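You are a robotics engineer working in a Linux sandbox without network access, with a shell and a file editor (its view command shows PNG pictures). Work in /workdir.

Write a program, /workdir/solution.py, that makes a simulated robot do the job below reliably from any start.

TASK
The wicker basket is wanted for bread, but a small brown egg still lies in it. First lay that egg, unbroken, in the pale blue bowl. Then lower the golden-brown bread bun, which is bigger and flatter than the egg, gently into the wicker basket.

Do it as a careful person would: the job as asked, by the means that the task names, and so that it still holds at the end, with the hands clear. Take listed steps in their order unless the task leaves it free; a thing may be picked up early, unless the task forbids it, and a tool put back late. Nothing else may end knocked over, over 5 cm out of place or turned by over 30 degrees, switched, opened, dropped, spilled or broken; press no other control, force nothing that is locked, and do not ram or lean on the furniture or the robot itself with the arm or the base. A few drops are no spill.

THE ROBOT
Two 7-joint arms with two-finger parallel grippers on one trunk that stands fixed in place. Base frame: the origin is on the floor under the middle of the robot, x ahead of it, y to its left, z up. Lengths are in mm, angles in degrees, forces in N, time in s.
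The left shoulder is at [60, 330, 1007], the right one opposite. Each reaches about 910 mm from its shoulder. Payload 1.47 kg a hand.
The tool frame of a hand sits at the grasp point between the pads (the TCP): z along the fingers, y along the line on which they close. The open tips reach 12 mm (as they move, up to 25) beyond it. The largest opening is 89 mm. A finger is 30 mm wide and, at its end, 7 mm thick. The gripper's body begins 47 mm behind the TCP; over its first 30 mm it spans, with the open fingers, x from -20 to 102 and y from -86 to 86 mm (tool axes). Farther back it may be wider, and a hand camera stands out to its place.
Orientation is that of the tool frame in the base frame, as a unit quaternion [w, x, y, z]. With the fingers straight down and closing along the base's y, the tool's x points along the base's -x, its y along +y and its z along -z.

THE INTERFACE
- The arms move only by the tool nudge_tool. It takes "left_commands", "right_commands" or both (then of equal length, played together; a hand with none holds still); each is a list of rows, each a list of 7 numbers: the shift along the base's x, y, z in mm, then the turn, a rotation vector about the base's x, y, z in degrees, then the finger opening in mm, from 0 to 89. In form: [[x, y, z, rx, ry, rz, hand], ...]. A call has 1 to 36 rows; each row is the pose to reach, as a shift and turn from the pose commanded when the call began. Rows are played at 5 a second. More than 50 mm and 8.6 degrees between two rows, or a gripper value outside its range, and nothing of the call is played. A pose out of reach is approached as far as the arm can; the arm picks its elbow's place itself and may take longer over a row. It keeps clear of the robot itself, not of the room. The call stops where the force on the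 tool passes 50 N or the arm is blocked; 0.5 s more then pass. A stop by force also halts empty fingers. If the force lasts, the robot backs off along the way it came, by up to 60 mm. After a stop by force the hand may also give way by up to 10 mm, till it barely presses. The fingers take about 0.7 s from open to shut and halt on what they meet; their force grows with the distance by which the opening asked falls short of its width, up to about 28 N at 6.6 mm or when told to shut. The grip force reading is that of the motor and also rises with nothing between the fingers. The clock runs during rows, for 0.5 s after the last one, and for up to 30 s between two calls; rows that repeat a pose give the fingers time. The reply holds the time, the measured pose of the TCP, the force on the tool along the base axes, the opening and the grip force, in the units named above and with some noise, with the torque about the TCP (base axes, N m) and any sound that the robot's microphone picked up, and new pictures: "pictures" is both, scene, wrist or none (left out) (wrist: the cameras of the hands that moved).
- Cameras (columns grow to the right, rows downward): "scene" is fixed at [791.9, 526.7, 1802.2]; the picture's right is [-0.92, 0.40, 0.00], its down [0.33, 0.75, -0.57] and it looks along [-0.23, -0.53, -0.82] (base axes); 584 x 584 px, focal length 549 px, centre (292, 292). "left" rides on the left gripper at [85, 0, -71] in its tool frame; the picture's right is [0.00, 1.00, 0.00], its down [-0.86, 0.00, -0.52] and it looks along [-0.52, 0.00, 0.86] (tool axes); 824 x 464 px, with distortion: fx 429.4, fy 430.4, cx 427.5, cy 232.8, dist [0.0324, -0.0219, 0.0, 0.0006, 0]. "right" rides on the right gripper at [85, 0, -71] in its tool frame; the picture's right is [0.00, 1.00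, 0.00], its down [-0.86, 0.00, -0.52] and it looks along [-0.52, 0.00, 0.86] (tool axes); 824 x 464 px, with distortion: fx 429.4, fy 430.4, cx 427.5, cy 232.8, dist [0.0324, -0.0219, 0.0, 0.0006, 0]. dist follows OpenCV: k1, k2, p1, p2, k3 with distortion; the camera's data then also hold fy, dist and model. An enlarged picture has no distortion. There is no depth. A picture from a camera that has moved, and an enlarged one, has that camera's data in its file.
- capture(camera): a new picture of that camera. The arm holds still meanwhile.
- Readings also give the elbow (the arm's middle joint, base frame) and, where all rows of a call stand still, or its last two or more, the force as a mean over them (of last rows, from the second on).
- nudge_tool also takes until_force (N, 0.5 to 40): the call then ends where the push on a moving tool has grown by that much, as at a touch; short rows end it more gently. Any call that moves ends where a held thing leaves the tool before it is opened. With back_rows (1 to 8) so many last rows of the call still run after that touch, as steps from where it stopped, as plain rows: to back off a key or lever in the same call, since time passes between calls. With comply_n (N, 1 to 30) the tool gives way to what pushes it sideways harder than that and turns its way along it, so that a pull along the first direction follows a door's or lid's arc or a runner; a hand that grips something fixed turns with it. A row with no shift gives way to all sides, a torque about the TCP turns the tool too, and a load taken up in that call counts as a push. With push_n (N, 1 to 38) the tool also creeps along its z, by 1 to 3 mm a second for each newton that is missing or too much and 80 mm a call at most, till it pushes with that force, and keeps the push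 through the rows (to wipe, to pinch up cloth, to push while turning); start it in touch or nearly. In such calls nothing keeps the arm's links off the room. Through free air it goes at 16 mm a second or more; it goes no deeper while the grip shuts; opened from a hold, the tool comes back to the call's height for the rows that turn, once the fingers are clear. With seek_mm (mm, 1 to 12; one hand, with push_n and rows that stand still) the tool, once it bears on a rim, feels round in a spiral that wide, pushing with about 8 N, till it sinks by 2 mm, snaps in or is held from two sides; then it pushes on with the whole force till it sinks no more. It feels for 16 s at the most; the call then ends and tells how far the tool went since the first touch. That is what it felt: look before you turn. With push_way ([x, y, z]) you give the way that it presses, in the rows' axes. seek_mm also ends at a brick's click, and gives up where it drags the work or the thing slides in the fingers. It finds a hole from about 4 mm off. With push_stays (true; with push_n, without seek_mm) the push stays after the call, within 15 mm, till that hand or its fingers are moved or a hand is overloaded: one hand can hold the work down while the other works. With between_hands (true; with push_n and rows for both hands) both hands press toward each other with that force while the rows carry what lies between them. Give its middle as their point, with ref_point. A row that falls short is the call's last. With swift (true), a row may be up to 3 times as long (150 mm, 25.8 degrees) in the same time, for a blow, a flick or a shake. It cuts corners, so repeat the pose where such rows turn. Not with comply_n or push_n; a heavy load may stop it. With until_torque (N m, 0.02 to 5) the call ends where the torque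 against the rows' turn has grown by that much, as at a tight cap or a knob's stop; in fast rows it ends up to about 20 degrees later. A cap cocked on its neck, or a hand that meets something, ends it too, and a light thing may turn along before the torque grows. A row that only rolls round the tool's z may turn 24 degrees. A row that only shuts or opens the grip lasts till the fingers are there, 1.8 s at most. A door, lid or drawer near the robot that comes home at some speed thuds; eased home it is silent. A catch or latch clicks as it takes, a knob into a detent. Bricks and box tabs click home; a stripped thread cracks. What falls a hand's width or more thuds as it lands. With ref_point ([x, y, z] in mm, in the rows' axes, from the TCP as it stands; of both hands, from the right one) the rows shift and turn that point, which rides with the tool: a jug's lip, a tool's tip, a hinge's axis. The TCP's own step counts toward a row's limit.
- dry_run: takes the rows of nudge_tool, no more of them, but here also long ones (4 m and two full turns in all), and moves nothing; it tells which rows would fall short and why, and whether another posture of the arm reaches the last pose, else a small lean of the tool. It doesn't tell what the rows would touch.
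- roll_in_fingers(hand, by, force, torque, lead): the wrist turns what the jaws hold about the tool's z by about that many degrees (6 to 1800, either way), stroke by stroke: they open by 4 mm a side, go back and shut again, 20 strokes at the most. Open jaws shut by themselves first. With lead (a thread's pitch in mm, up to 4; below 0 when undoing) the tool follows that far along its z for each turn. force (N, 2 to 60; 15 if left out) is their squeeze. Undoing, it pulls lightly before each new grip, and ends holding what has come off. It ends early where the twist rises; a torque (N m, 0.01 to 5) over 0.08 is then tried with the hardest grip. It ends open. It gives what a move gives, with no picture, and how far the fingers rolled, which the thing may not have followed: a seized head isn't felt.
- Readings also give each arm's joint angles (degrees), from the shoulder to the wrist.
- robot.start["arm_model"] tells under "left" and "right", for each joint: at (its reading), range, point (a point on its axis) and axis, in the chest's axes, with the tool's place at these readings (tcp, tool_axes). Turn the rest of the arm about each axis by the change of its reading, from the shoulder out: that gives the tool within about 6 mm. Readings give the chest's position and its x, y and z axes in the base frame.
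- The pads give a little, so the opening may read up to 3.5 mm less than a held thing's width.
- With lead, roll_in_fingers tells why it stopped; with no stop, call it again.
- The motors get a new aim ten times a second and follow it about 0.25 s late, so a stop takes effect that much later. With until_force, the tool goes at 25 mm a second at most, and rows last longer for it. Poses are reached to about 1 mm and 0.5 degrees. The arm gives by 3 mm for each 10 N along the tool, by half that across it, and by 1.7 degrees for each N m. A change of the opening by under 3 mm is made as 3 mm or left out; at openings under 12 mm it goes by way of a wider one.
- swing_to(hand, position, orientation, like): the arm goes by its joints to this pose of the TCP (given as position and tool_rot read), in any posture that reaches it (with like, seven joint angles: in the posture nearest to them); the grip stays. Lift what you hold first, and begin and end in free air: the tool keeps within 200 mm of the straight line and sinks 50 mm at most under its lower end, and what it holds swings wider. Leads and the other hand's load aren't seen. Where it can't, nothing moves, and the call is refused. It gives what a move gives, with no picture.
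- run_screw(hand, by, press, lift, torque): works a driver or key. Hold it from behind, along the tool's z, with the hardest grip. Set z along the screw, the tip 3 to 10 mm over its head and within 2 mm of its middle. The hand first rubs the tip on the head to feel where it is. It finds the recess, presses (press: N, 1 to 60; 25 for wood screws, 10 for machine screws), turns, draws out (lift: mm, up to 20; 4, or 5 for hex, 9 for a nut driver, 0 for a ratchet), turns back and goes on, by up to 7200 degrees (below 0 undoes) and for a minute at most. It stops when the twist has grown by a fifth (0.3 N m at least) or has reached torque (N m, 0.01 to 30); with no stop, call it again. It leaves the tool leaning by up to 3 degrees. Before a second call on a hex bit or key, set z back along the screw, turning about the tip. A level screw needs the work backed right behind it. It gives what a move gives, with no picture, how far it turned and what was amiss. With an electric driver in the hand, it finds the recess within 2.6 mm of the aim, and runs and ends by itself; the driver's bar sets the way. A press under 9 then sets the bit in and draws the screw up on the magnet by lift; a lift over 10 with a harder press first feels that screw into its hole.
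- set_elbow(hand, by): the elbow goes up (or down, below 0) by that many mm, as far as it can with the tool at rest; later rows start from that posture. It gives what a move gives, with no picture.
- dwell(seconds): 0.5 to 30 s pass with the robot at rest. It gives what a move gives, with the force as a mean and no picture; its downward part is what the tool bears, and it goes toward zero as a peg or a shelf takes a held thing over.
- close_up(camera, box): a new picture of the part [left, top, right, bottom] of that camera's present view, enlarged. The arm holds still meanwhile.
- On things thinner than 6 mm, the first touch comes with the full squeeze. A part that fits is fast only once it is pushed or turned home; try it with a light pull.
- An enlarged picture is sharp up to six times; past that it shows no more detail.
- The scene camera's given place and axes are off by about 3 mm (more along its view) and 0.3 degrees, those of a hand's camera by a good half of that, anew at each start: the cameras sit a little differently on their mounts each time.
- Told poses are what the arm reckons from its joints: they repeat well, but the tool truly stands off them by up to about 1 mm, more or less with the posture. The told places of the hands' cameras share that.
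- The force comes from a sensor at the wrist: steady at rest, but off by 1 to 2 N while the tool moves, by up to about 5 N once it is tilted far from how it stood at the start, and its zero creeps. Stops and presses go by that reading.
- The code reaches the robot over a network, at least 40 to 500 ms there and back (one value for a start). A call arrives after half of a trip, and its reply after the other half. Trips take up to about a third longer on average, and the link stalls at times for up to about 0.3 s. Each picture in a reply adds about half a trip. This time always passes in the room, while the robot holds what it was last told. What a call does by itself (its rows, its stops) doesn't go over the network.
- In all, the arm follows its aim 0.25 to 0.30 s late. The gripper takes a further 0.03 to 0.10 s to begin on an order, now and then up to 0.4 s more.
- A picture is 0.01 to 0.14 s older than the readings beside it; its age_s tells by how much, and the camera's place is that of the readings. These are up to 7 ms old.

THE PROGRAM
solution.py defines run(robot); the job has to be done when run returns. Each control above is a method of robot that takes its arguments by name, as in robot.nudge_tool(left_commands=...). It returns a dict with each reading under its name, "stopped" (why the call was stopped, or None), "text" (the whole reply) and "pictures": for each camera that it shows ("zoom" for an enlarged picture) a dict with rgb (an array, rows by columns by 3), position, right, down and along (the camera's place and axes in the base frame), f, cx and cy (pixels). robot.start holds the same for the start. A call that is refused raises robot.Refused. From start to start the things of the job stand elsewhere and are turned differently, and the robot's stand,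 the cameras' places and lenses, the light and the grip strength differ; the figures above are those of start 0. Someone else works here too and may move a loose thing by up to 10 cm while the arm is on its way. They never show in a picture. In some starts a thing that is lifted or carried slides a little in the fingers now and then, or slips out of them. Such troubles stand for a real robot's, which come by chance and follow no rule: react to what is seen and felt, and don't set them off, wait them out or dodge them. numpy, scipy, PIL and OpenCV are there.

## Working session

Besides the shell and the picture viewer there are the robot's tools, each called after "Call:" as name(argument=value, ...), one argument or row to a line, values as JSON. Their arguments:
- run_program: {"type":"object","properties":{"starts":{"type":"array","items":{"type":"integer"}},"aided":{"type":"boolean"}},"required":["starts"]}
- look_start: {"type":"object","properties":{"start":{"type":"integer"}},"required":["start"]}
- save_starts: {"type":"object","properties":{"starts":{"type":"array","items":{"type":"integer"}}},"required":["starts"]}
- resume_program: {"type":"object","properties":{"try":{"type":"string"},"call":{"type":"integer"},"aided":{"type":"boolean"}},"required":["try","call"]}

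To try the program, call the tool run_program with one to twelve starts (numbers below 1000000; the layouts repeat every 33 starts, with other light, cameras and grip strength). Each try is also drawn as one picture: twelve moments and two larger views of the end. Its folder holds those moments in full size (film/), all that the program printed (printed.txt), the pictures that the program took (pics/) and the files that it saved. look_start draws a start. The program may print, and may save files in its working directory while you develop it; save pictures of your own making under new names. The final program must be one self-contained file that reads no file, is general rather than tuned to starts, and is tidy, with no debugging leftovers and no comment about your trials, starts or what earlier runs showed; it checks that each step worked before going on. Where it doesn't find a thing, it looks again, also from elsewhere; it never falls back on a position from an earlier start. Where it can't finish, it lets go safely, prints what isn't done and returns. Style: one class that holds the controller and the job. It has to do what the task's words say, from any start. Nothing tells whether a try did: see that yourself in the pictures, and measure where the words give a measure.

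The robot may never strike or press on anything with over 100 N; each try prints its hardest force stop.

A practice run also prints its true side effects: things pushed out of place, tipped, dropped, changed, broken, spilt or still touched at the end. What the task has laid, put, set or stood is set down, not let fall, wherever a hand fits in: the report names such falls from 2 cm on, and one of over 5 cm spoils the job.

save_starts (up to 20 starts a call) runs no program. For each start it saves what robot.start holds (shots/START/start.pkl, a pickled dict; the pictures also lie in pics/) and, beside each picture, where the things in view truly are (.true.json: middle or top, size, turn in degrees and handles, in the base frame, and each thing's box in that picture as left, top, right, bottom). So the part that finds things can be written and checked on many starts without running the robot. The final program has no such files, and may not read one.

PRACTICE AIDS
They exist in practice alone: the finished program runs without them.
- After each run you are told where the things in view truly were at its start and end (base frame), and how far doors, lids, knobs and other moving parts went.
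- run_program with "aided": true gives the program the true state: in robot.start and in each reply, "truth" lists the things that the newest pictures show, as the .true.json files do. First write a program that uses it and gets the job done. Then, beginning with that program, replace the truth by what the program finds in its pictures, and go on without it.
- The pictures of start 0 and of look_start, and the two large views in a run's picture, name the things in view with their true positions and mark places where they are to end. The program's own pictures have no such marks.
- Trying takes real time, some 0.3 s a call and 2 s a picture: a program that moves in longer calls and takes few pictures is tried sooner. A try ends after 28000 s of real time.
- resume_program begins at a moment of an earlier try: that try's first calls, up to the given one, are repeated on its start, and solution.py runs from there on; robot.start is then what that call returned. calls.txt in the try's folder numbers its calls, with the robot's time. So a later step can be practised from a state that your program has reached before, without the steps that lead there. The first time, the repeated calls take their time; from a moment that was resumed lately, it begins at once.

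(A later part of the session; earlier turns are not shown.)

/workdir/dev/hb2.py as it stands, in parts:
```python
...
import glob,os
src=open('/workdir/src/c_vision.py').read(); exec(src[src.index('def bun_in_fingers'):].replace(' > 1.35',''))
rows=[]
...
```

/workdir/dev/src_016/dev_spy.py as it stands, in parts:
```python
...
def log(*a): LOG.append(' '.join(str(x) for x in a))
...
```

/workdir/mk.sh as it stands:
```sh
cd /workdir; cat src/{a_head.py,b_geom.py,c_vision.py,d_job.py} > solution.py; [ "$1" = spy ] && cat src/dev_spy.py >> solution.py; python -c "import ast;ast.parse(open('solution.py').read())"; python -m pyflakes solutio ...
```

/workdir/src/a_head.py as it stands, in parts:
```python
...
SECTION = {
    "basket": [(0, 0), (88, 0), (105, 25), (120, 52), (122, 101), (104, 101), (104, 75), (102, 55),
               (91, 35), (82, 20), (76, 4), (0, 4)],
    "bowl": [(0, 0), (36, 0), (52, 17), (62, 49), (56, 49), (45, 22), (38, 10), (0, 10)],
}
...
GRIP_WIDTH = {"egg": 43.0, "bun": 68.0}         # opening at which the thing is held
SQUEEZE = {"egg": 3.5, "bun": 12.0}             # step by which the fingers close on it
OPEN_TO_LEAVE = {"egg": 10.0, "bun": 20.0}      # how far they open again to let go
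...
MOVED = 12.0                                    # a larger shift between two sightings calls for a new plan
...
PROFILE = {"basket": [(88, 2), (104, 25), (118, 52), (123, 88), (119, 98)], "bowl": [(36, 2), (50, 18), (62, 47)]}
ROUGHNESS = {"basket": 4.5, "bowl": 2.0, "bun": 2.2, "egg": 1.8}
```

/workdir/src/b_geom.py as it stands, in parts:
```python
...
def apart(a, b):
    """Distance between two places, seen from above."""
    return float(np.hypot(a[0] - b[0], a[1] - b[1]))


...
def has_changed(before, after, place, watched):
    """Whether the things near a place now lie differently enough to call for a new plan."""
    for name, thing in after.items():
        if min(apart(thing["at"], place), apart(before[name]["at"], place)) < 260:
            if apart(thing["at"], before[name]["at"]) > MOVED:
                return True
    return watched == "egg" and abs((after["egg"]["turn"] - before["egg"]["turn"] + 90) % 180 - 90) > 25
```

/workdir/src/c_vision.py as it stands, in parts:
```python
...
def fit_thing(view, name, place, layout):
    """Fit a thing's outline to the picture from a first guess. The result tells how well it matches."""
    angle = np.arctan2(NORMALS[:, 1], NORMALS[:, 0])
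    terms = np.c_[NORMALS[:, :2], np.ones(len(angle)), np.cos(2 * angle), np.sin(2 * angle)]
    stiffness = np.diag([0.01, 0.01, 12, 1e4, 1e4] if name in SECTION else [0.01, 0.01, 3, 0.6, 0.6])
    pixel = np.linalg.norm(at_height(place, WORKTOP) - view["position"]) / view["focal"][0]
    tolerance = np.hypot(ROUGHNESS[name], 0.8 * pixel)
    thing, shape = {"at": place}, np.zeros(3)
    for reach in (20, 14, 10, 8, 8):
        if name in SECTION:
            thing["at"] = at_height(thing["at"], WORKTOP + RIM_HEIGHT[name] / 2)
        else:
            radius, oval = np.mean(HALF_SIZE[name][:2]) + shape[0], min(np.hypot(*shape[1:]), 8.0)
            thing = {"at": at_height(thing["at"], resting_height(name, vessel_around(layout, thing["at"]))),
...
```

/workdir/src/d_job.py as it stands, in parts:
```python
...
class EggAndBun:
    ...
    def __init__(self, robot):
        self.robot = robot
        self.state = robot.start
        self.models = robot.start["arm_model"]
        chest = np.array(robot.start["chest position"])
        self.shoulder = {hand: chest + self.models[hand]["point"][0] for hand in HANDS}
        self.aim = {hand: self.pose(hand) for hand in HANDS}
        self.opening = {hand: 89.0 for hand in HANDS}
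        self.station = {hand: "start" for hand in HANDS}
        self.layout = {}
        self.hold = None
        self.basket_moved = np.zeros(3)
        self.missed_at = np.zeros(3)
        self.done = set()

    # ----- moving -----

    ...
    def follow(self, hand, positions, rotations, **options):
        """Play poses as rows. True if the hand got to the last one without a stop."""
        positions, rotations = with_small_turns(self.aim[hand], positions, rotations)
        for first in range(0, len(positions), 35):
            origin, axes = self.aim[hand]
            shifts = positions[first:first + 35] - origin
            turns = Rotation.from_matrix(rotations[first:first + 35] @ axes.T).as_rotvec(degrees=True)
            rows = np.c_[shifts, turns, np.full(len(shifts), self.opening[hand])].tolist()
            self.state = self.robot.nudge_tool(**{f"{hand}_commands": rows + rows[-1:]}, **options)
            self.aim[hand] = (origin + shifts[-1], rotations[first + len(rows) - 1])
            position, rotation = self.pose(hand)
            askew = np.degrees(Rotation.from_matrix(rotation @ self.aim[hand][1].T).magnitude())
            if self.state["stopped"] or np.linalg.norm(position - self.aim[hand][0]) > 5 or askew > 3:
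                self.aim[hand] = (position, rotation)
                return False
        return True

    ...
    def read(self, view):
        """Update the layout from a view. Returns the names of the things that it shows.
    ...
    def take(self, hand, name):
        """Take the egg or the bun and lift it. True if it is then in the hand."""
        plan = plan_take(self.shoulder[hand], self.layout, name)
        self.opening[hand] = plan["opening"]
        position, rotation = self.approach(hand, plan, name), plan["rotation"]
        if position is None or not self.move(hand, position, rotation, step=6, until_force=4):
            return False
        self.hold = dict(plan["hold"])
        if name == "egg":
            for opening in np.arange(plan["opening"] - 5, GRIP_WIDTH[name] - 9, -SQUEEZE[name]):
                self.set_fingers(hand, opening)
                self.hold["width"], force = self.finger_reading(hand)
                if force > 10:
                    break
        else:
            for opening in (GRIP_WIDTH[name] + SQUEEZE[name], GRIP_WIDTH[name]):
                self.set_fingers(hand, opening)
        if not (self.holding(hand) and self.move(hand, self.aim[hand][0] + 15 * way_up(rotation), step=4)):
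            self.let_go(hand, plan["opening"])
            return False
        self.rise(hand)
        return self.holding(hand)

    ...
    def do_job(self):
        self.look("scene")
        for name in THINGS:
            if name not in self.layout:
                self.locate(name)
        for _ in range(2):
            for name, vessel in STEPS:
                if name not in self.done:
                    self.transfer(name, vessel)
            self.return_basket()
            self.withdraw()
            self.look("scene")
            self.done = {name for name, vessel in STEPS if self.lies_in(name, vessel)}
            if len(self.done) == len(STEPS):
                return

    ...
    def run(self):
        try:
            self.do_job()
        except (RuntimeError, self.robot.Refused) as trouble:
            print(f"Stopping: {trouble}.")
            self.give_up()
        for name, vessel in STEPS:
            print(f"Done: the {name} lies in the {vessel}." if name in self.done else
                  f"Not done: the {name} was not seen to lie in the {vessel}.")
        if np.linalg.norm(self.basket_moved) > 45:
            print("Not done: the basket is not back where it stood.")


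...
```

```bash
cd /workdir; python - <<'EOF'
def sub(f,a,b):
    s=open(f).read(); assert s.count(a)==1,(f,a,s.count(a)); open(f,'w').write(s.replace(a,b))
v='src/c_vision.py'; j='src/d_job.py'; h='src/a_head.py'
sub(v,'''    stiffness = np.diag([0.01, 0.01, 12, 1e4, 1e4] if name in SECTION else [0.01, 0.01, 3, 0.6, 0.6])
''','''    stiffness = np.diag([0.01, 0.01, *STIFFNESS[name]])
''')
sub(h,'''ROUGHNESS = {"basket": 4.5, "bowl": 2.0, "bun": 2.2, "egg": 1.8}
''','''ROUGHNESS = {"basket": 4.5, "bowl": 2.0, "bun": 2.2, "egg": 1.8}
# How firmly a fitted outline keeps to the thing's size and to being round.
STIFFNESS = {"basket": (12, 1e4, 1e4), "bowl": (12, 1e4, 1e4), "bun": (60, 8, 8), "egg": (12, 0.6, 0.6)}
''')
sub(h,'SQUEEZE = {"egg": 3.5, "bun": 12.0}             #','SQUEEZE = {"egg": 3.75, "bun": 12.0}            #')
sub(j,'''                if force > 10:
                    break
''','''                if force > 10 and opening < GRIP_WIDTH[name] - 4:     # so that the jaws follow as the egg settles
                    break
''')
EOF
cd dev; python v.py 020.596288.25:bun | head -4; time python st3.py
```

```text
020.596288.25 bun [606. 337.] {'at': [603.0, 350.67, 929.0], 'half': [42.03, 37.86], 'turn': -82.03, 'match': 0.64, 'score': 0.41, 'error': 2.68, 'ground': -0.18000000715255737}
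020.596288.25 bun [684. 415.] {'at': [681.0, 423.91, 929.0], 'half': [40.35, 40.16], 'turn': -0.91, 'match': 0.33, 'score': 0.06, 'error': 8.69, 'ground': -0.1899999976158142}
020.596288.25 bun [549. 418.] {'at': [558.42, 424.81, 929.0], 'half': [40.38, 40.13], 'turn': 9.53, 'match': 0.36, 'score': 0.08, 'error': 7.66, 'ground': -0.14000000059604645}
020.596288.25 bun [602.69764427 349.59501903] {'at': [603.03, 350.71, 929.0], 'half': [41.98, 37.92], 'turn': -80.5, 'match': 0.64, 'score': 0.41, 'error': 2.71, 'ground': -0.18000000715255737}
egg above 266 missed [] radius [24.5 24.7 25.  25.6 25.8] oval [2.5 3.4 3.9 4.1] score [0.82 0.97] off [0. 0.] [('015.132.2', 0), ('015.132.7', 0), ('015.133.2', 0)]
egg hover 74 missed [] radius [23.9 24.2 24.7 25.1 25.5] oval [2.1 3.  3.3 4. ] score [0.92 1.  ] off [0.8 1.8] [('017.196.6', 2.7), ('015.133.3', 2.7), ('017.188.4', 2.7)]
egg near 73 missed [] radius [23.5 23.8 24.4 25.  25.8] oval [1.5 2.6 3.  4.4] score [0.82 1.  ] off [1.1 2. ] [('017.196.7', 4.0), ('017.188.5', 3.3), ('015.150.4', 2.4)]
bun above 181 missed [] radius [39.8 39.9 40.1 40.4 40.4] oval [0.2 1.1 1.4 1.5] score [0.65 0.82] off [0. 0.] [('015.132.9', 0), ('015.132.16', 0), ('015.133.9', 0)]
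bun hover 74 missed [] radius [39.6 39.8 40.1 40.5 40.5] oval [0.5 1.  1.3 1.3] score [0.5  0.56] off [0.9 1.7] [('015.133.10', 4.2), ('018.10010.13', 3.7), ('017.191.11', 2.0)]
bun near 74 missed [] radius [39.5 39.7 40.  40.6 40.7] oval [0.2 1.  1.6 2.1] score [0.39 0.44] off [0.9 2. ] [('015.150.11', 3.5), ('015.133.11', 3.2), ('020.193223.27', 2.7)]
real	1m40.410s
user	3m16.433s
sys	0m1.323s
```

```bash
cd /workdir; python - <<'EOF'
def sub(f,a,b):
    s=open(f).read(); assert s.count(a)==1,(f,a,s.count(a)); open(f,'w').write(s.replace(a,b))
j='src/d_job.py'
sub(j,'''        self.done = set()

''','''        self.crash_heard = False
        self.done = set()

''')
sub(j,'''            self.aim[hand] = (origin + shifts[-1], rotations[first + len(rows) - 1])
''','''            self.crash_heard |= "crash" in self.state["text"]
            self.aim[hand] = (origin + shifts[-1], rotations[first + len(rows) - 1])
''')
sub(j,'''            print(f"Done: the {name} lies in the {vessel}." if name in self.done else
                  f"Not done: the {name} was not seen to lie in the {vessel}.")
''','''            if name not in self.done:
                print(f"Not done: the {name} was not seen to lie in the {vessel}.")
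            elif name == "egg" and self.crash_heard:
                print("Not done: the egg lies in the bowl, but a crash was heard and it may be broken.")
            else:
                print(f"Done: the {name} lies in the {vessel}.")
''')
EOF
bash mk.sh spy; cd dev; python mock.py none 0 6; python mock.py slip 0 6
```

```text
none fails 0 of 6
slip fails 0 of 6
```

Call:
run_program(
  starts=[352370,596288,226083,979670,427601,336293,36524,403786,461860,192676,170758,298456],
)

```text
start 352370: the program ran to its end; ended at 125 s after 60 calls; force stops 0; side effects: none; picture: runs/022_start352370/film.png
truly, at the start (base frame, mm): egg middle [735.0, -2.0, 935.0], turned -83.0 degrees; blue bowl middle [634.0, -333.0, 935.0], turned 57.0 degrees; bun middle [681.0, 302.0, 928.0]; wicker basket middle [745.0, -30.0, 960.0], turned 180.0 degrees
truly, at the end (base frame, mm): egg middle [626.0, -338.0, 941.0], turned -74.0 degrees; blue bowl middle [634.0, -333.0, 935.0], turned 57.0 degrees; bun middle [751.0, -40.0, 934.0]; wicker basket middle [745.0, -30.0, 960.0], turned 180.0 degrees
Done: the egg lies in the bowl.
Done: the bun lies in the basket.

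start 596288: the program ran to its end; ended at 132 s after 66 calls; force stops 0; side effects: none; picture: runs/022_start596288/film.png
truly, at the start (base frame, mm): egg middle [610.0, 49.0, 935.0], turned -97.0 degrees; blue bowl middle [629.0, -251.0, 935.0], turned 149.0 degrees; bun middle [604.0, 349.0, 928.0]; wicker basket middle [617.0, 20.0, 960.0], turned 180.0 degrees
truly, at the end (base frame, mm): egg middle [626.0, -255.0, 941.0], turned -87.0 degrees; blue bowl middle [629.0, -251.0, 935.0], turned 149.0 degrees; bun middle [620.0, 13.0, 934.0]; wicker basket middle [617.0, 20.0, 960.0], turned 180.0 degrees
Done: the egg lies in the bowl.
Done: the bun lies in the basket.

start 226083: the program ran to its end; ended at 126 s after 60 calls; force stops 0; side effects: none; picture: runs/022_start226083/film.png
truly, at the start (base frame, mm): egg middle [661.0, 46.0, 935.0], turned -86.0 degrees; blue bowl middle [706.0, -309.0, 935.0], turned 153.0 degrees; bun middle [788.0, 275.0, 928.0]; wicker basket middle [668.0, 20.0, 960.0], turned 180.0 degrees
truly, at the end (base frame, mm): egg middle [699.0, -316.0, 941.0], turned -87.0 degrees; blue bowl middle [706.0, -309.0, 935.0], turned 153.0 degrees; bun middle [671.0, 14.0, 934.0]; wicker basket middle [668.0, 20.0, 960.0], turned 180.0 degrees
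Done: the egg lies in the bowl.
Done: the bun lies in the basket.

start 979670: the program ran to its end; ended at 120 s after 58 calls; force stops 0; side effects: none; picture: runs/022_start979670/film.png
truly, at the start (base frame, mm): egg middle [690.0, -168.0, 935.0], turned -83.0 degrees; blue bowl middle [740.0, -415.0, 935.0], turned -161.0 degrees; bun middle [824.0, 88.0, 928.0]; wicker basket middle [700.0, -196.0, 960.0], turned 180.0 degrees
truly, at the end (base frame, mm): egg middle [734.0, -419.0, 941.0], turned -106.0 degrees; blue bowl middle [740.0, -415.0, 935.0], turned -161.0 degrees; bun middle [695.0, -200.0, 934.0]; wicker basket middle [700.0, -196.0, 960.0], turned -180.0 degrees
Done: the egg lies in the bowl.
Done: the bun lies in the basket.

start 427601: the program ran to its end; ended at 240 s after 103 calls; force stops 0; side effects: none; picture: runs/022_start427601/film.png
truly, at the start (base frame, mm): egg middle [791.0, -52.0, 935.0], turned -83.0 degrees; blue bowl middle [681.0, -330.0, 935.0], turned 85.0 degrees; bun middle [907.0, 170.0, 928.0]; wicker basket middle [801.0, -80.0, 960.0], turned -180.0 degrees
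truly, at the end (base frame, mm): egg middle [675.0, -337.0, 941.0], turned -81.0 degrees; blue bowl middle [681.0, -330.0, 935.0], turned 85.0 degrees; bun middle [806.0, -78.0, 934.0]; wicker basket middle [809.0, -78.0, 960.0], turned 171.0 degrees
Done: the egg lies in the bowl.
Done: the bun lies in the basket.

start 336293: the program ran to its end; ended at 123 s after 58 calls; force stops 0; side effects: none; picture: runs/022_start336293/film.png
truly, at the start (base frame, mm): egg middle [690.0, -39.0, 935.0], turned -83.0 degrees; blue bowl middle [538.0, -368.0, 935.0], turned 129.0 degrees; bun middle [564.0, 172.0, 928.0]; wicker basket middle [700.0, -67.0, 960.0], turned 180.0 degrees
truly, at the end (base frame, mm): egg middle [530.0, -370.0, 941.0], turned -113.0 degrees; blue bowl middle [538.0, -368.0, 935.0], turned 129.0 degrees; bun middle [706.0, -68.0, 934.0]; wicker basket middle [700.0, -67.0, 960.0], turned 180.0 degrees
Done: the egg lies in the bowl.
Done: the bun lies in the basket.

start 36524: the program ran to its end; ended at 149 s after 68 calls; force stops 0; side effects: none; picture: runs/022_start36524/film.png
truly, at the start (base frame, mm): egg middle [642.0, -1.0, 935.0], turned -96.0 degrees; blue bowl middle [702.0, -364.0, 935.0], turned 5.0 degrees; bun middle [754.0, 176.0, 928.0]; wicker basket middle [650.0, -30.0, 960.0], turned 180.0 degrees
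truly, at the end (base frame, mm): egg middle [698.0, -368.0, 941.0], turned -91.0 degrees; blue bowl middle [702.0, -364.0, 935.0], turned 5.0 degrees; bun middle [655.0, -33.0, 934.0]; wicker basket middle [650.0, -30.0, 960.0], turned 180.0 degrees
truly, parts that move: sink unit cupboard door turns from 0 (shut) to 94 (open) degrees: 0 at the start, 0 to 0 on the way, 0 at the end
Done: the egg lies in the bowl.
Done: the bun lies in the basket.

start 403786: the program ran to its end; ended at 139 s after 60 calls; force stops 0; side effects: none; picture: runs/022_start403786/film.png
truly, at the start (base frame, mm): egg middle [650.0, -61.0, 938.0], turned -90.0 degrees; blue bowl middle [687.0, -413.0, 935.0], turned -85.0 degrees; bun middle [665.0, 162.0, 928.0]; wicker basket middle [651.0, -80.0, 960.0], turned 180.0 degrees
truly, at the end (base frame, mm): egg middle [671.0, -416.0, 942.0], turned -90.0 degrees; blue bowl middle [687.0, -413.0, 935.0], turned -85.0 degrees; bun middle [658.0, -83.0, 934.0]; wicker basket middle [651.0, -80.0, 960.0], turned 180.0 degrees
truly, parts that move: sink unit cupboard door turns from 0 (shut) to 94 (open) degrees: 0 at the start, 0 to 0 on the way, 0 at the end
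Done: the egg lies in the bowl.
Done: the bun lies in the basket.

start 461860: the program ran to its end; ended at 192 s after 87 calls; force stops 0; side effects: none; picture: runs/022_start461860/film.png
truly, at the start (base frame, mm): egg middle [758.0, 48.0, 935.0], turned -83.0 degrees; blue bowl middle [679.0, -277.0, 935.0], turned -20.0 degrees; bun middle [674.0, 318.0, 928.0]; wicker basket middle [768.0, 20.0, 960.0], turned 180.0 degrees
truly, at the end (base frame, mm): egg middle [672.0, -280.0, 941.0], turned -84.0 degrees; blue bowl middle [679.0, -277.0, 935.0], turned -20.0 degrees; bun middle [777.0, 8.0, 934.0]; wicker basket middle [770.0, 13.0, 960.0], turned 170.0 degrees
Done: the egg lies in the bowl.
Done: the bun lies in the basket.

start 192676: the program ran to its end; ended at 133 s after 60 calls; force stops 0; side effects: none; picture: runs/022_start192676/film.png
truly, at the start (base frame, mm): egg middle [690.0, -12.0, 935.0], turned -83.0 degrees; blue bowl middle [641.0, -336.0, 935.0], turned 27.0 degrees; bun middle [807.0, 181.0, 928.0]; wicker basket middle [700.0, -40.0, 960.0], turned 180.0 degrees
truly, at the end (base frame, mm): egg middle [635.0, -340.0, 941.0], turned -112.0 degrees; blue bowl middle [641.0, -336.0, 935.0], turned 27.0 degrees; bun middle [703.0, -44.0, 934.0]; wicker basket middle [700.0, -40.0, 960.0], turned 180.0 degrees
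Done: the egg lies in the bowl.
Done: the bun lies in the basket.

start 170758: the program ran to its end; ended at 132 s after 60 calls; force stops 0; side effects: none; picture: runs/022_start170758/film.png
truly, at the start (base frame, mm): egg middle [690.0, -6.0, 935.0], turned -83.0 degrees; blue bowl middle [769.0, -282.0, 935.0], turned 149.0 degrees; bun middle [520.0, 360.0, 928.0]; wicker basket middle [700.0, -34.0, 960.0], turned 180.0 degrees
truly, at the end (base frame, mm): egg middle [766.0, -284.0, 941.0], turned -108.0 degrees; blue bowl middle [769.0, -282.0, 935.0], turned 149.0 degrees; bun middle [708.0, -36.0, 934.0]; wicker basket middle [700.0, -34.0, 960.0], turned 180.0 degrees
truly, parts that move: tap spout turns from 0 (shut) to 60 (open) degrees: 0 at the start, 0 to 0 on the way, 0 at the end
Done: the egg lies in the bowl.
Done: the bun lies in the basket.

start 298456: the program ran to its end; ended at 132 s after 62 calls; force stops 0; side effects: none; picture: runs/022_start298456/film.png
truly, at the start (base frame, mm): egg middle [690.0, 108.0, 935.0], turned -83.0 degrees; blue bowl middle [681.0, -243.0, 935.0], turned -87.0 degrees; bun middle [565.0, 338.0, 928.0]; wicker basket middle [700.0, 80.0, 960.0], turned -180.0 degrees
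truly, at the end (base frame, mm): egg middle [674.0, -249.0, 941.0], turned -83.0 degrees; blue bowl middle [681.0, -243.0, 935.0], turned -87.0 degrees; bun middle [707.0, 75.0, 934.0]; wicker basket middle [700.0, 80.0, 960.0], turned -180.0 degrees
Done: the egg lies in the bowl.
Done: the bun lies in the basket.
```

```bash
cd /workdir; cat > dev/scan.py <<'EOF'
import glob,re,sys,collections,numpy as np
G=[]
for f in sorted(sum((glob.glob(f'/workdir/runs/{p}*/log.txt') for p in sys.argv[1:]),[])):
    T=open(f).read().split('\n'); notes=[]
    c=lambda p: sum(bool(re.search(p,l)) for l in T)
    n=(c(r'PIC\d+ take>approach>look'),c(r'PIC\d+ set_down>approach>look'),c(r'PIC\d+ slide_basket>approach>look')+c('return_basket>slide_basket>approach>look'),c('PIC.*places_to_search'))
    if n[:2]!=(4,3) or n[2]>3 or n[3]>2: notes.append(f'looks take/set/slide/search {n}')
    for l in T:
        if ('stopped' in l and 'lower_to_rest' not in l) or 'REFUSED' in l or 'heard' in l or 'short' in l or re.search(r'MOVED([2-9]\d|\d\d\d)',l): notes.append(l[:210])
    g=[tuple(map(float,re.search(r' w([\d.]+) f([\d.]+)',l).groups())) for l in T if re.search(r'(take>rise|set_down>approach>hover>travel|lower_to_rest) [lr] .* w4[0-9]',l)]
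    if g: G.append((min(a for a,b in g),max(a for a,b in g),min(b for a,b in g),max(b for a,b in g)))
    if notes: print(f.split('/')[-2],*notes,sep='\n    ')
print('egg grip: width',np.min(G,0)[0],np.max(G,0)[1],'force',np.min(G,0)[2],np.max(G,0)[3])
EOF
python dev/scan.py 018 019 022; grep -n -A12 "take>approach>look" runs/022_start36524/log.txt | cut -c1-140 | sed -n 1,5p; python -c "
import random; random.seed(6); r=list(range(33)); random.shuffle(r); r=r+[5,17,31]
print([33*random.randint(400,30000)+k for k in r])"
```

```text
018_start1001
    looks take/set/slide/search (4, 4, 0, 1)
019_start494225
           basket 770,-44 s0.74 e4 MOVED16 | bun 651,202 s0.84 e4 | egg 768,-8 s0.97 e4 t2 MOVED24
022_start192676
           basket 704,-46 s0.75 e4 | bowl 641,-342 s0.49 e5 | bun 809,180 s0.26 e8 MOVED21 | egg 692,-14 s1.00 e4 t12
           basket 704,-46 s0.82 e4 | bowl 641,-342 s0.46 e6 | bun 810,179 s0.35 e7 MOVED20 | egg 692,-14 s1.00 e4 t10
022_start36524
    looks take/set/slide/search (5, 3, 0, 0)
           basket 651,-37 s0.32 e10 MOVED21 | bowl 701,-365 s0.95 e3
egg grip: width 41.2 44.0 force 14.4 19.7
15:20.1 PIC4 take>approach>look right
16-       basket 671,-29 s0.21 e6 MOVED17 | bun 753,172 s0.22 e8 | egg 643,-2 s1.00 e3 t0
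17-24.4 locate>inspect>travel r [656.8, -363.2, 1153.7] F[0.4, -0.6, -0.7] w58.1 f0.1 
18-24.4 PIC5 locate>inspect>look right
19-       basket 651,-37 s0.32 e10 MOVED21 | bowl 701,-365 s0.95 e3
[769757, 114601, 830226, 226394, 770953, 699785, 874370, 328070, 118696, 62584, 649664, 989395, 230425, 908433, 721938, 402867, 539497, 913644, 222674, 569741, 635937, 710203, 767888, 978201, 884220, 557853, 43927, 698181, 403954, 278000, 663918, 477871, 342281, 399635, 650282, 142525]
```

```bash
cd /workdir; grep -A1 "set_down.*PIC\|PIC.*set_down" runs/018_start1001/log.txt | cut -c1-150 | tail -16; python - <<'EOF'
def sub(f,a,b):
    s=open(f).read(); assert s.count(a)==1,(f,a,s.count(a)); open(f,'w').write(s.replace(a,b))
sub('src/b_geom.py','''    """Whether the things near a place now lie differently enough to call for a new plan."""
    for name, thing in after.items():
        if min(apart(thing["at"], place), apart(before[name]["at"], place)) < 260:
            if apart(thing["at"], before[name]["at"]) > MOVED:
                return True
''','''    """Whether the things near a place now lie differently enough to call for a new plan.

    The wide basket and the things beside the `watched` one show only in part, so they get more slack.
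    """
    for name, thing in after.items():
        near = min(apart(thing["at"], place), apart(before[name]["at"], place)) < 260
        slack = MOVED if name == watched and name != "basket" else 2 * MOVED
        if near and apart(thing["at"], before[name]["at"]) > slack:
            return True
''')
EOF
bash mk.sh spy
```

```text
       basket 619,15 s0.21 e15 | bowl 627,-252 s0.69 e3
--
57.3 PIC9 set_down>approach>look right
       bowl 627,-253 s0.62 e3
--
112.5 PIC17 set_down>approach>holding left
112.5 PIC18 set_down>approach>look left
       
112.5 PIC19 set_down>holding left
116.0 set_down>locate>inspect>travel l [581.9, 38.2, 1230.9] F[0.1, 0.1, -0.4] w68.0 f0.7 
116.0 PIC20 set_down>locate>inspect>look left
       basket 622,17 s0.32 e5 | bowl 628,-253 s0.42 e5 | egg 627,-257 s0.76 e5 t2
--
119.0 PIC21 set_down>approach>holding left
119.0 PIC22 set_down>approach>look left
       
```

Call:
run_program(
  starts=[769757,114601,830226,226394,770953,699785,874370,328070,118696,62584,649664,989395],
)

```text
start 769757: the program ran to its end; ended at 149 s after 58 calls; force stops 0; side effects: none; picture: runs/023_start769757/film.png
truly, at the start (base frame, mm): egg middle [690.0, -168.0, 935.0], turned -83.0 degrees; blue bowl middle [740.0, -415.0, 935.0], turned -162.0 degrees; bun middle [824.0, 87.0, 928.0]; wicker basket middle [700.0, -196.0, 960.0], turned 180.0 degrees
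truly, at the end (base frame, mm): egg middle [735.0, -419.0, 941.0], turned -107.0 degrees; blue bowl middle [740.0, -415.0, 935.0], turned -162.0 degrees; bun middle [699.0, -202.0, 934.0]; wicker basket middle [700.0, -196.0, 960.0], turned 180.0 degrees
Done: the egg lies in the bowl.
Done: the bun lies in the basket.

start 114601: the program ran to its end; ended at 197 s after 93 calls; force stops 0; side effects: none; picture: runs/023_start114601/film.png
truly, at the start (base frame, mm): egg middle [758.0, 48.0, 935.0], turned -83.0 degrees; blue bowl middle [679.0, -277.0, 935.0], turned -20.0 degrees; bun middle [674.0, 318.0, 928.0]; wicker basket middle [768.0, 20.0, 960.0], turned 180.0 degrees
truly, at the end (base frame, mm): egg middle [670.0, -280.0, 941.0], turned -99.0 degrees; blue bowl middle [679.0, -277.0, 935.0], turned -20.0 degrees; bun middle [779.0, 7.0, 934.0]; wicker basket middle [770.0, 11.0, 960.0], turned 169.0 degrees
Done: the egg lies in the bowl.
Done: the bun lies in the basket.

start 830226: the program ran to its end; ended at 145 s after 61 calls; force stops 0; side effects: none; picture: runs/023_start830226/film.png
truly, at the start (base frame, mm): egg middle [690.0, -96.0, 935.0], turned -83.0 degrees; blue bowl middle [876.0, -340.0, 935.0], turned 112.0 degrees; bun middle [759.0, 233.0, 928.0]; wicker basket middle [700.0, -124.0, 960.0], turned 180.0 degrees
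truly, at the end (base frame, mm): egg middle [884.0, -343.0, 941.0], turned -106.0 degrees; blue bowl middle [876.0, -340.0, 935.0], turned 112.0 degrees; bun middle [705.0, -131.0, 934.0]; wicker basket middle [700.0, -124.0, 960.0], turned 180.0 degrees
truly, parts that move: tap spout turns from 0 (shut) to 60 (open) degrees: 0 at the start, 0 to 0 on the way, 0 at the end
Done: the egg lies in the bowl.
Done: the bun lies in the basket.

start 226394: the program ran to its end; ended at 124 s after 58 calls; force stops 0; side effects: none; picture: runs/023_start226394/film.png
truly, at the start (base frame, mm): egg middle [690.0, -145.0, 935.0], turned -83.0 degrees; blue bowl middle [701.0, -383.0, 935.0], turned -101.0 degrees; bun middle [829.0, 106.0, 928.0]; wicker basket middle [700.0, -173.0, 960.0], turned -180.0 degrees
truly, at the end (base frame, mm): egg middle [693.0, -382.0, 941.0], turned -131.0 degrees; blue bowl middle [701.0, -383.0, 935.0], turned -101.0 degrees; bun middle [690.0, -177.0, 934.0]; wicker basket middle [700.0, -173.0, 960.0], turned -180.0 degrees
Done: the egg lies in the bowl.
Done: the bun lies in the basket.

start 770953: the program ran to its end; ended at 192 s after 87 calls; force stops 0; side effects: none; picture: runs/023_start770953/film.png
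truly, at the start (base frame, mm): egg middle [835.0, 48.0, 935.0], turned -83.0 degrees; blue bowl middle [756.0, -305.0, 935.0], turned 126.0 degrees; bun middle [631.0, 117.0, 928.0]; wicker basket middle [845.0, 20.0, 960.0], turned 180.0 degrees
truly, at the end (base frame, mm): egg middle [747.0, -307.0, 941.0], turned -113.0 degrees; blue bowl middle [756.0, -305.0, 935.0], turned 126.0 degrees; bun middle [860.0, 6.0, 934.0]; wicker basket middle [854.0, 5.0, 960.0], turned 167.0 degrees
truly, parts that move: tap spout turns from 0 (shut) to 60 (open) degrees: 0 at the start, 0 to 0 on the way, 0 at the end; sink unit cupboard door turns from 0 (shut) to 94 (open) degrees: 0 at the start, 0 to 0 on the way, 0 at the end
Done: the egg lies in the bowl.
Done: the bun lies in the basket.

start 699785: the program ran to its end; ended at 218 s after 103 calls; force stops 0; side effects: none; picture: runs/023_start699785/film.png
truly, at the start (base frame, mm): egg middle [791.0, -52.0, 935.0], turned -83.0 degrees; blue bowl middle [681.0, -330.0, 935.0], turned 85.0 degrees; bun middle [907.0, 170.0, 928.0]; wicker basket middle [801.0, -80.0, 960.0], turned 180.0 degrees
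truly, at the end (base frame, mm): egg middle [675.0, -337.0, 941.0], turned -80.0 degrees; blue bowl middle [681.0, -330.0, 935.0], turned 85.0 degrees; bun middle [812.0, -77.0, 934.0]; wicker basket middle [812.0, -78.0, 960.0], turned 168.0 degrees
Done: the egg lies in the bowl.
Done: the bun lies in the basket.

start 874370: the program ran to its end; ended at 144 s after 60 calls; force stops 0; side effects: none; picture: runs/023_start874370/film.png
truly, at the start (base frame, mm): egg middle [690.0, -90.0, 935.0], turned -83.0 degrees; blue bowl middle [541.0, -354.0, 935.0], turned 52.0 degrees; bun middle [817.0, 279.0, 928.0]; wicker basket middle [700.0, -118.0, 960.0], turned 180.0 degrees
truly, at the end (base frame, mm): egg middle [533.0, -356.0, 941.0], turned -106.0 degrees; blue bowl middle [541.0, -354.0, 935.0], turned 52.0 degrees; bun middle [708.0, -122.0, 934.0]; wicker basket middle [700.0, -118.0, 960.0], turned 180.0 degrees
Done: the egg lies in the bowl.
Done: the bun lies in the basket.

start 328070: the program ran to its end; ended at 180 s after 85 calls; force stops 0; side effects: none; picture: runs/023_start328070/film.png
truly, at the start (base frame, mm): egg middle [827.0, -2.0, 935.0], turned -83.0 degrees; blue bowl middle [587.0, -161.0, 935.0], turned -158.0 degrees; bun middle [649.0, 203.0, 928.0]; wicker basket middle [837.0, -30.0, 960.0], turned -180.0 degrees
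truly, at the end (base frame, mm): egg middle [581.0, -167.0, 941.0], turned -66.0 degrees; blue bowl middle [587.0, -161.0, 935.0], turned -158.0 degrees; bun middle [837.0, -33.0, 934.0]; wicker basket middle [837.0, -32.0, 960.0], turned 175.0 degrees
Done: the egg lies in the bowl.
Done: the bun lies in the basket.

start 118696: the program ran to its end; ended at 195 s after 92 calls; force stops 0; side effects: none; picture: runs/023_start118696/film.png
truly, at the start (base frame, mm): egg middle [826.0, 48.0, 935.0], turned -83.0 degrees; blue bowl middle [819.0, -223.0, 935.0], turned -161.0 degrees; bun middle [869.0, 341.0, 928.0]; wicker basket middle [836.0, 20.0, 960.0], turned -180.0 degrees
truly, at the end (base frame, mm): egg middle [818.0, -226.0, 941.0], turned -83.0 degrees; blue bowl middle [819.0, -223.0, 935.0], turned -161.0 degrees; bun middle [842.0, 9.0, 934.0]; wicker basket middle [840.0, 12.0, 960.0], turned 170.0 degrees
Done: the egg lies in the bowl.
Done: the bun lies in the basket.

start 62584: the program ran to its end; ended at 140 s after 60 calls; force stops 0; side effects: none; picture: runs/023_start62584/film.png
truly, at the start (base frame, mm): egg middle [690.0, -6.0, 935.0], turned -83.0 degrees; blue bowl middle [769.0, -282.0, 935.0], turned 149.0 degrees; bun middle [520.0, 360.0, 928.0]; wicker basket middle [700.0, -34.0, 960.0], turned 180.0 degrees
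truly, at the end (base frame, mm): egg middle [769.0, -285.0, 941.0], turned -86.0 degrees; blue bowl middle [769.0, -282.0, 935.0], turned 149.0 degrees; bun middle [707.0, -39.0, 934.0]; wicker basket middle [700.0, -34.0, 960.0], turned 180.0 degrees
truly, parts that move: tap spout turns from 0 (shut) to 60 (open) degrees: 0 at the start, 0 to 0 on the way, 0 at the end
Done: the egg lies in the bowl.
Done: the bun lies in the basket.

start 649664: the program ran to its end; ended at 144 s after 60 calls; force stops 0; side effects: none; picture: runs/023_start649664/film.png
truly, at the start (base frame, mm): egg middle [642.0, 0.0, 935.0], turned -96.0 degrees; blue bowl middle [702.0, -364.0, 935.0], turned 5.0 degrees; bun middle [754.0, 176.0, 928.0]; wicker basket middle [650.0, -30.0, 960.0], turned -180.0 degrees
truly, at the end (base frame, mm): egg middle [698.0, -369.0, 941.0], turned -90.0 degrees; blue bowl middle [702.0, -364.0, 935.0], turned 5.0 degrees; bun middle [653.0, -34.0, 934.0]; wicker basket middle [650.0, -30.0, 960.0], turned -180.0 degrees
truly, parts that move: sink unit cupboard door turns from 0 (shut) to 94 (open) degrees: 0 at the start, 0 to 0 on the way, 0 at the end
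Done: the egg lies in the bowl.
Done: the bun lies in the basket.

start 989395: the program ran to its end; ended at 134 s after 60 calls; force stops 0; side effects: none; picture: runs/023_start989395/film.png
truly, at the start (base frame, mm): egg middle [690.0, -12.0, 935.0], turned -83.0 degrees; blue bowl middle [641.0, -336.0, 935.0], turned 27.0 degrees; bun middle [807.0, 181.0, 928.0]; wicker basket middle [700.0, -40.0, 960.0], turned 180.0 degrees
truly, at the end (base frame, mm): egg middle [637.0, -342.0, 941.0], turned -112.0 degrees; blue bowl middle [641.0, -336.0, 935.0], turned 27.0 degrees; bun middle [701.0, -40.0, 934.0]; wicker basket middle [700.0, -40.0, 960.0], turned 180.0 degrees
Done: the egg lies in the bowl.
Done: the bun lies in the basket.
```

```bash
cd /workdir; python dev/scan.py 023; bash mk.sh; cp solution.py dev/sol_final.py; wc -l solution.py; grep -nE "open\(|pickle|truth|aided|import " solution.py; grep -nE "^\s*#|  # " solution.py | grep -v -- "-----" | cut -c1-150 | tail -32; awk 'length>116' solution.py; cd dev; python mock.py none 0 4; python mock.py bowl 0 4; python mock.py basket 0 4
```

```text
023_start114601
           basket 746,3 s0.70 e4 MOVED14 | bowl 680,-279 s0.41 e5 | bun 674,317 s0.60 e5 | egg 742,36 s1.00 e4 t1 MOVED21
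egg grip: width 41.2 42.8 force 14.7 19.2
1007 solution.py
6:from contextlib import suppress
7:from itertools import chain
9:import cv2
10:import numpy as np
11:from scipy import ndimage
12:from scipy.spatial.transform import Rotation, Slerp
19:# The worktop and the things on it. Vessels are given as a section (radius, height over the top).
21:SEARCH_AREA = ((465, 1120), (-620, 520))        # the range of x and of y in which things may lie
32:# How the hand treats the two loose things.
33:OPEN_TO_TAKE = {"egg": 58.0, "bun": 89.0}       # opening on the way in
34:GRIP_WIDTH = {"egg": 43.0, "bun": 68.0}         # opening at which the thing is held
35:SQUEEZE = {"egg": 3.75, "bun": 12.0}            # step by which the fingers close on it
36:OPEN_TO_LEAVE = {"egg": 10.0, "bun": 20.0}      # how far they open again to let go
37:MOST_SLANT = {"egg": 13.0, "bun": 6.0}          # how far off level the line between the pads may be
38:SAG = {"egg": 0.0, "bun": 5.0}                  # how far a thing sinks in the fingers once it is lifted
39:TIP_GAP = {"egg": 9.0, "bun": 4.0}              # how high the finger tips stay over a thing's support
40:ENOUGH_ROOM, LEAST_ROOM = 7.0, 2.0              # gap between the hand and its surroundings
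42:MOVED = 12.0                                    # a larger shift between two sightings calls for a new plan
44:# The arm and the hand's camera.
45:WRIST_BACK, WRIST_ASIDE = 247.0, 76.0           # the wrist's place, from the TCP
46:ARM_LENGTH = 642.0                              # from the shoulder to the wrist, at the most
47:EASY_REACH = 756.0                              # up to here the leaning hand clears the basket's rim
49:LINE_OF_SIGHT = np.array([-0.44, 0.0, 0.898])   # a little over the picture's middle, clear of the fingers
50:NEAR_VIEW, FAR_VIEW = 320.0, 450.0              # viewing distances, to measure and to search
51:VIEW_REACH = 1050.0                             # how far from its shoulder a hand's camera is of use
52:CLEAR_OF_TAP = -420.0                           # no view is taken from farther right
55:# How the things look. A tint weighs log(red / green), log(green / blue) and the surface's grain so that
56:# a thing stands out from what may lie behind it by CONTRAST or more, and reaches LEAST_TINT itself.
60:# Radii just inside and outside each outline, the vessels' outer walls, and how far an edge strays from them.
64:# How firmly a fitted outline keeps to the thing's size and to being round.
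69:# Geometry of the hand and the things
395:# Finding the things in a picture
580:# The controller and the job
878:                if force > 10 and opening < GRIP_WIDTH[name] - 4:     # so that the jaws follow as the egg settles
none fails 0 of 4
bowl fails 0 of 4
basket fails 0 of 4
```

Call:
run_program(
  starts=[230425,908433,721938,402867,539497,913644,222674,569741,635937,710203,767888,978201],
)

```text
start 230425: the program ran to its end; ended at 218 s after 103 calls; force stops 0; side effects: none; picture: runs/024_start230425/film.png
truly, at the start (base frame, mm): egg middle [806.0, -52.0, 935.0], turned -83.0 degrees; blue bowl middle [782.0, -380.0, 935.0], turned 162.0 degrees; bun middle [787.0, 208.0, 928.0]; wicker basket middle [816.0, -80.0, 960.0], turned 180.0 degrees
truly, at the end (base frame, mm): egg middle [775.0, -385.0, 941.0], turned -81.0 degrees; blue bowl middle [782.0, -380.0, 935.0], turned 162.0 degrees; bun middle [825.0, -86.0, 934.0]; wicker basket middle [822.0, -82.0, 960.0], turned 168.0 degrees
Done: the egg lies in the bowl.
Done: the bun lies in the basket.

start 908433: the program ran to its end; ended at 136 s after 66 calls; force stops 0; side effects: none; picture: runs/024_start908433/film.png
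truly, at the start (base frame, mm): egg middle [655.0, 47.0, 935.0], turned -85.0 degrees; blue bowl middle [676.0, -331.0, 935.0], turned -180.0 degrees; bun middle [542.0, 326.0, 928.0]; wicker basket middle [662.0, 20.0, 960.0], turned 180.0 degrees
truly, at the end (base frame, mm): egg middle [668.0, -337.0, 941.0], turned -88.0 degrees; blue bowl middle [676.0, -331.0, 935.0], turned -180.0 degrees; bun middle [665.0, 14.0, 934.0]; wicker basket middle [662.0, 20.0, 960.0], turned 180.0 degrees
truly, parts that move: tap spout turns from 0 (shut) to 60 (open) degrees: 0 at the start, 0 to 0 on the way, 0 at the end
Done: the egg lies in the bowl.
Done: the bun lies in the basket.

start 721938: the program ran to its end; ended at 131 s after 60 calls; force stops 0; side effects: none; picture: runs/024_start721938/film.png
truly, at the start (base frame, mm): egg middle [740.0, 32.0, 935.0], turned -83.0 degrees; blue bowl middle [734.0, -218.0, 935.0], turned 0.0 degrees; bun middle [858.0, 228.0, 928.0]; wicker basket middle [750.0, 4.0, 960.0], turned -180.0 degrees
truly, at the end (base frame, mm): egg middle [725.0, -222.0, 941.0], turned -86.0 degrees; blue bowl middle [734.0, -218.0, 935.0], turned 0.0 degrees; bun middle [749.0, 1.0, 934.0]; wicker basket middle [750.0, 4.0, 960.0], turned -180.0 degrees
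Done: the egg lies in the bowl.
Done: the bun lies in the basket.

start 402867: the program ran to its end; ended at 142 s after 64 calls; force stops 0; side effects: none; picture: runs/024_start402867/film.png
truly, at the start (base frame, mm): egg middle [740.0, -109.0, 935.0], turned -83.0 degrees; blue bowl middle [597.0, -401.0, 935.0], turned -122.0 degrees; bun middle [575.0, 235.0, 928.0]; wicker basket middle [750.0, -137.0, 960.0], turned 180.0 degrees
truly, at the end (base frame, mm): egg middle [589.0, -404.0, 941.0], turned -105.0 degrees; blue bowl middle [597.0, -401.0, 935.0], turned -122.0 degrees; bun middle [749.0, -139.0, 934.0]; wicker basket middle [750.0, -137.0, 960.0], turned 180.0 degrees
Done: the egg lies in the bowl.
Done: the bun lies in the basket.

start 539497: the program ran to its end; ended at 152 s after 68 calls; force stops 0; side effects: none; picture: runs/024_start539497/film.png
truly, at the start (base frame, mm): egg middle [690.0, -86.0, 935.0], turned -83.0 degrees; blue bowl middle [699.0, -359.0, 935.0], turned 3.0 degrees; bun middle [754.0, 134.0, 928.0]; wicker basket middle [700.0, -114.0, 960.0], turned 180.0 degrees
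truly, at the end (base frame, mm): egg middle [693.0, -361.0, 941.0], turned -105.0 degrees; blue bowl middle [699.0, -359.0, 935.0], turned 3.0 degrees; bun middle [697.0, -123.0, 934.0]; wicker basket middle [700.0, -114.0, 960.0], turned -180.0 degrees
Done: the egg lies in the bowl.
Done: the bun lies in the basket.

start 913644: the program ran to its end; ended at 128 s after 60 calls; force stops 0; side effects: none; picture: runs/024_start913644/film.png
truly, at the start (base frame, mm): egg middle [741.0, -2.0, 935.0], turned -83.0 degrees; blue bowl middle [717.0, -245.0, 935.0], turned 95.0 degrees; bun middle [825.0, 261.0, 928.0]; wicker basket middle [751.0, -30.0, 960.0], turned 180.0 degrees
truly, at the end (base frame, mm): egg middle [710.0, -254.0, 941.0], turned -70.0 degrees; blue bowl middle [717.0, -245.0, 935.0], turned 95.0 degrees; bun middle [753.0, -36.0, 934.0]; wicker basket middle [751.0, -30.0, 960.0], turned 180.0 degrees
Done: the egg lies in the bowl.
Done: the bun lies in the basket.

start 222674: the program ran to its end; ended at 128 s after 64 calls; force stops 0; side effects: none; picture: runs/024_start222674/film.png
truly, at the start (base frame, mm): egg middle [690.0, -39.0, 935.0], turned -83.0 degrees; blue bowl middle [538.0, -368.0, 935.0], turned 129.0 degrees; bun middle [564.0, 172.0, 928.0]; wicker basket middle [700.0, -67.0, 960.0], turned 180.0 degrees
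truly, at the end (base frame, mm): egg middle [532.0, -374.0, 941.0], turned -114.0 degrees; blue bowl middle [538.0, -368.0, 935.0], turned 129.0 degrees; bun middle [706.0, -67.0, 934.0]; wicker basket middle [700.0, -67.0, 960.0], turned 180.0 degrees
Done: the egg lies in the bowl.
Done: the bun lies in the basket.

start 569741: the program ran to its end; ended at 145 s after 60 calls; force stops 0; side effects: none; picture: runs/024_start569741/film.png
truly, at the start (base frame, mm): egg middle [735.0, -2.0, 935.0], turned -83.0 degrees; blue bowl middle [634.0, -333.0, 935.0], turned 57.0 degrees; bun middle [681.0, 302.0, 928.0]; wicker basket middle [745.0, -30.0, 960.0], turned 180.0 degrees
truly, at the end (base frame, mm): egg middle [627.0, -338.0, 941.0], turned -82.0 degrees; blue bowl middle [634.0, -333.0, 935.0], turned 57.0 degrees; bun middle [751.0, -33.0, 934.0]; wicker basket middle [745.0, -30.0, 960.0], turned 180.0 degrees
Done: the egg lies in the bowl.
Done: the bun lies in the basket.

start 635937: the program ran to its end; ended at 138 s after 60 calls; force stops 0; side effects: none; picture: runs/024_start635937/film.png
truly, at the start (base frame, mm): egg middle [690.0, -85.0, 935.0], turned -83.0 degrees; blue bowl middle [809.0, -364.0, 935.0], turned -92.0 degrees; bun middle [828.0, 115.0, 928.0]; wicker basket middle [700.0, -113.0, 960.0], turned 180.0 degrees
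truly, at the end (base frame, mm): egg middle [809.0, -366.0, 941.0], turned -110.0 degrees; blue bowl middle [809.0, -364.0, 935.0], turned -92.0 degrees; bun middle [705.0, -117.0, 934.0]; wicker basket middle [700.0, -113.0, 960.0], turned 180.0 degrees
Done: the egg lies in the bowl.
Done: the bun lies in the basket.

start 710203: the program ran to its end; ended at 127 s after 60 calls; force stops 0; side effects: none; picture: runs/024_start710203/film.png
truly, at the start (base frame, mm): egg middle [690.0, -69.0, 935.0], turned -83.0 degrees; blue bowl middle [770.0, -340.0, 935.0], turned -176.0 degrees; bun middle [861.0, 95.0, 928.0]; wicker basket middle [700.0, -97.0, 960.0], turned 180.0 degrees
truly, at the end (base frame, mm): egg middle [767.0, -342.0, 941.0], turned -107.0 degrees; blue bowl middle [770.0, -340.0, 935.0], turned -176.0 degrees; bun middle [698.0, -98.0, 934.0]; wicker basket middle [700.0, -97.0, 960.0], turned 180.0 degrees
truly, parts that move: tap spout turns from 0 (shut) to 60 (open) degrees: 0 at the start, 0 to 0 on the way, 0 at the end
Done: the egg lies in the bowl.
Done: the bun lies in the basket.

start 767888: the program ran to its end; ended at 130 s after 60 calls; force stops 0; side effects: none; picture: runs/024_start767888/film.png
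truly, at the start (base frame, mm): egg middle [610.0, 49.0, 935.0], turned -97.0 degrees; blue bowl middle [629.0, -251.0, 935.0], turned 149.0 degrees; bun middle [604.0, 349.0, 928.0]; wicker basket middle [617.0, 20.0, 960.0], turned 180.0 degrees
truly, at the end (base frame, mm): egg middle [623.0, -257.0, 941.0], turned -91.0 degrees; blue bowl middle [629.0, -251.0, 935.0], turned 149.0 degrees; bun middle [620.0, 17.0, 934.0]; wicker basket middle [617.0, 20.0, 960.0], turned 180.0 degrees
truly, parts that move: sink unit cupboard door turns from 0 (shut) to 94 (open) degrees: 0 at the start, 0 to 0 on the way, 0 at the end
Done: the egg lies in the bowl.
Done: the bun lies in the basket.

start 978201: the program ran to its end; ended at 144 s after 64 calls; force stops 0; side effects: none; picture: runs/024_start978201/film.png
truly, at the start (base frame, mm): egg middle [740.0, -136.0, 935.0], turned -83.0 degrees; blue bowl middle [608.0, -395.0, 935.0], turned -154.0 degrees; bun middle [766.0, 110.0, 928.0]; wicker basket middle [750.0, -164.0, 960.0], turned 180.0 degrees
truly, at the end (base frame, mm): egg middle [600.0, -400.0, 941.0], turned -105.0 degrees; blue bowl middle [608.0, -395.0, 935.0], turned -154.0 degrees; bun middle [748.0, -168.0, 934.0]; wicker basket middle [750.0, -164.0, 960.0], turned 180.0 degrees
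Done: the egg lies in the bowl.
Done: the bun lies in the basket.
```

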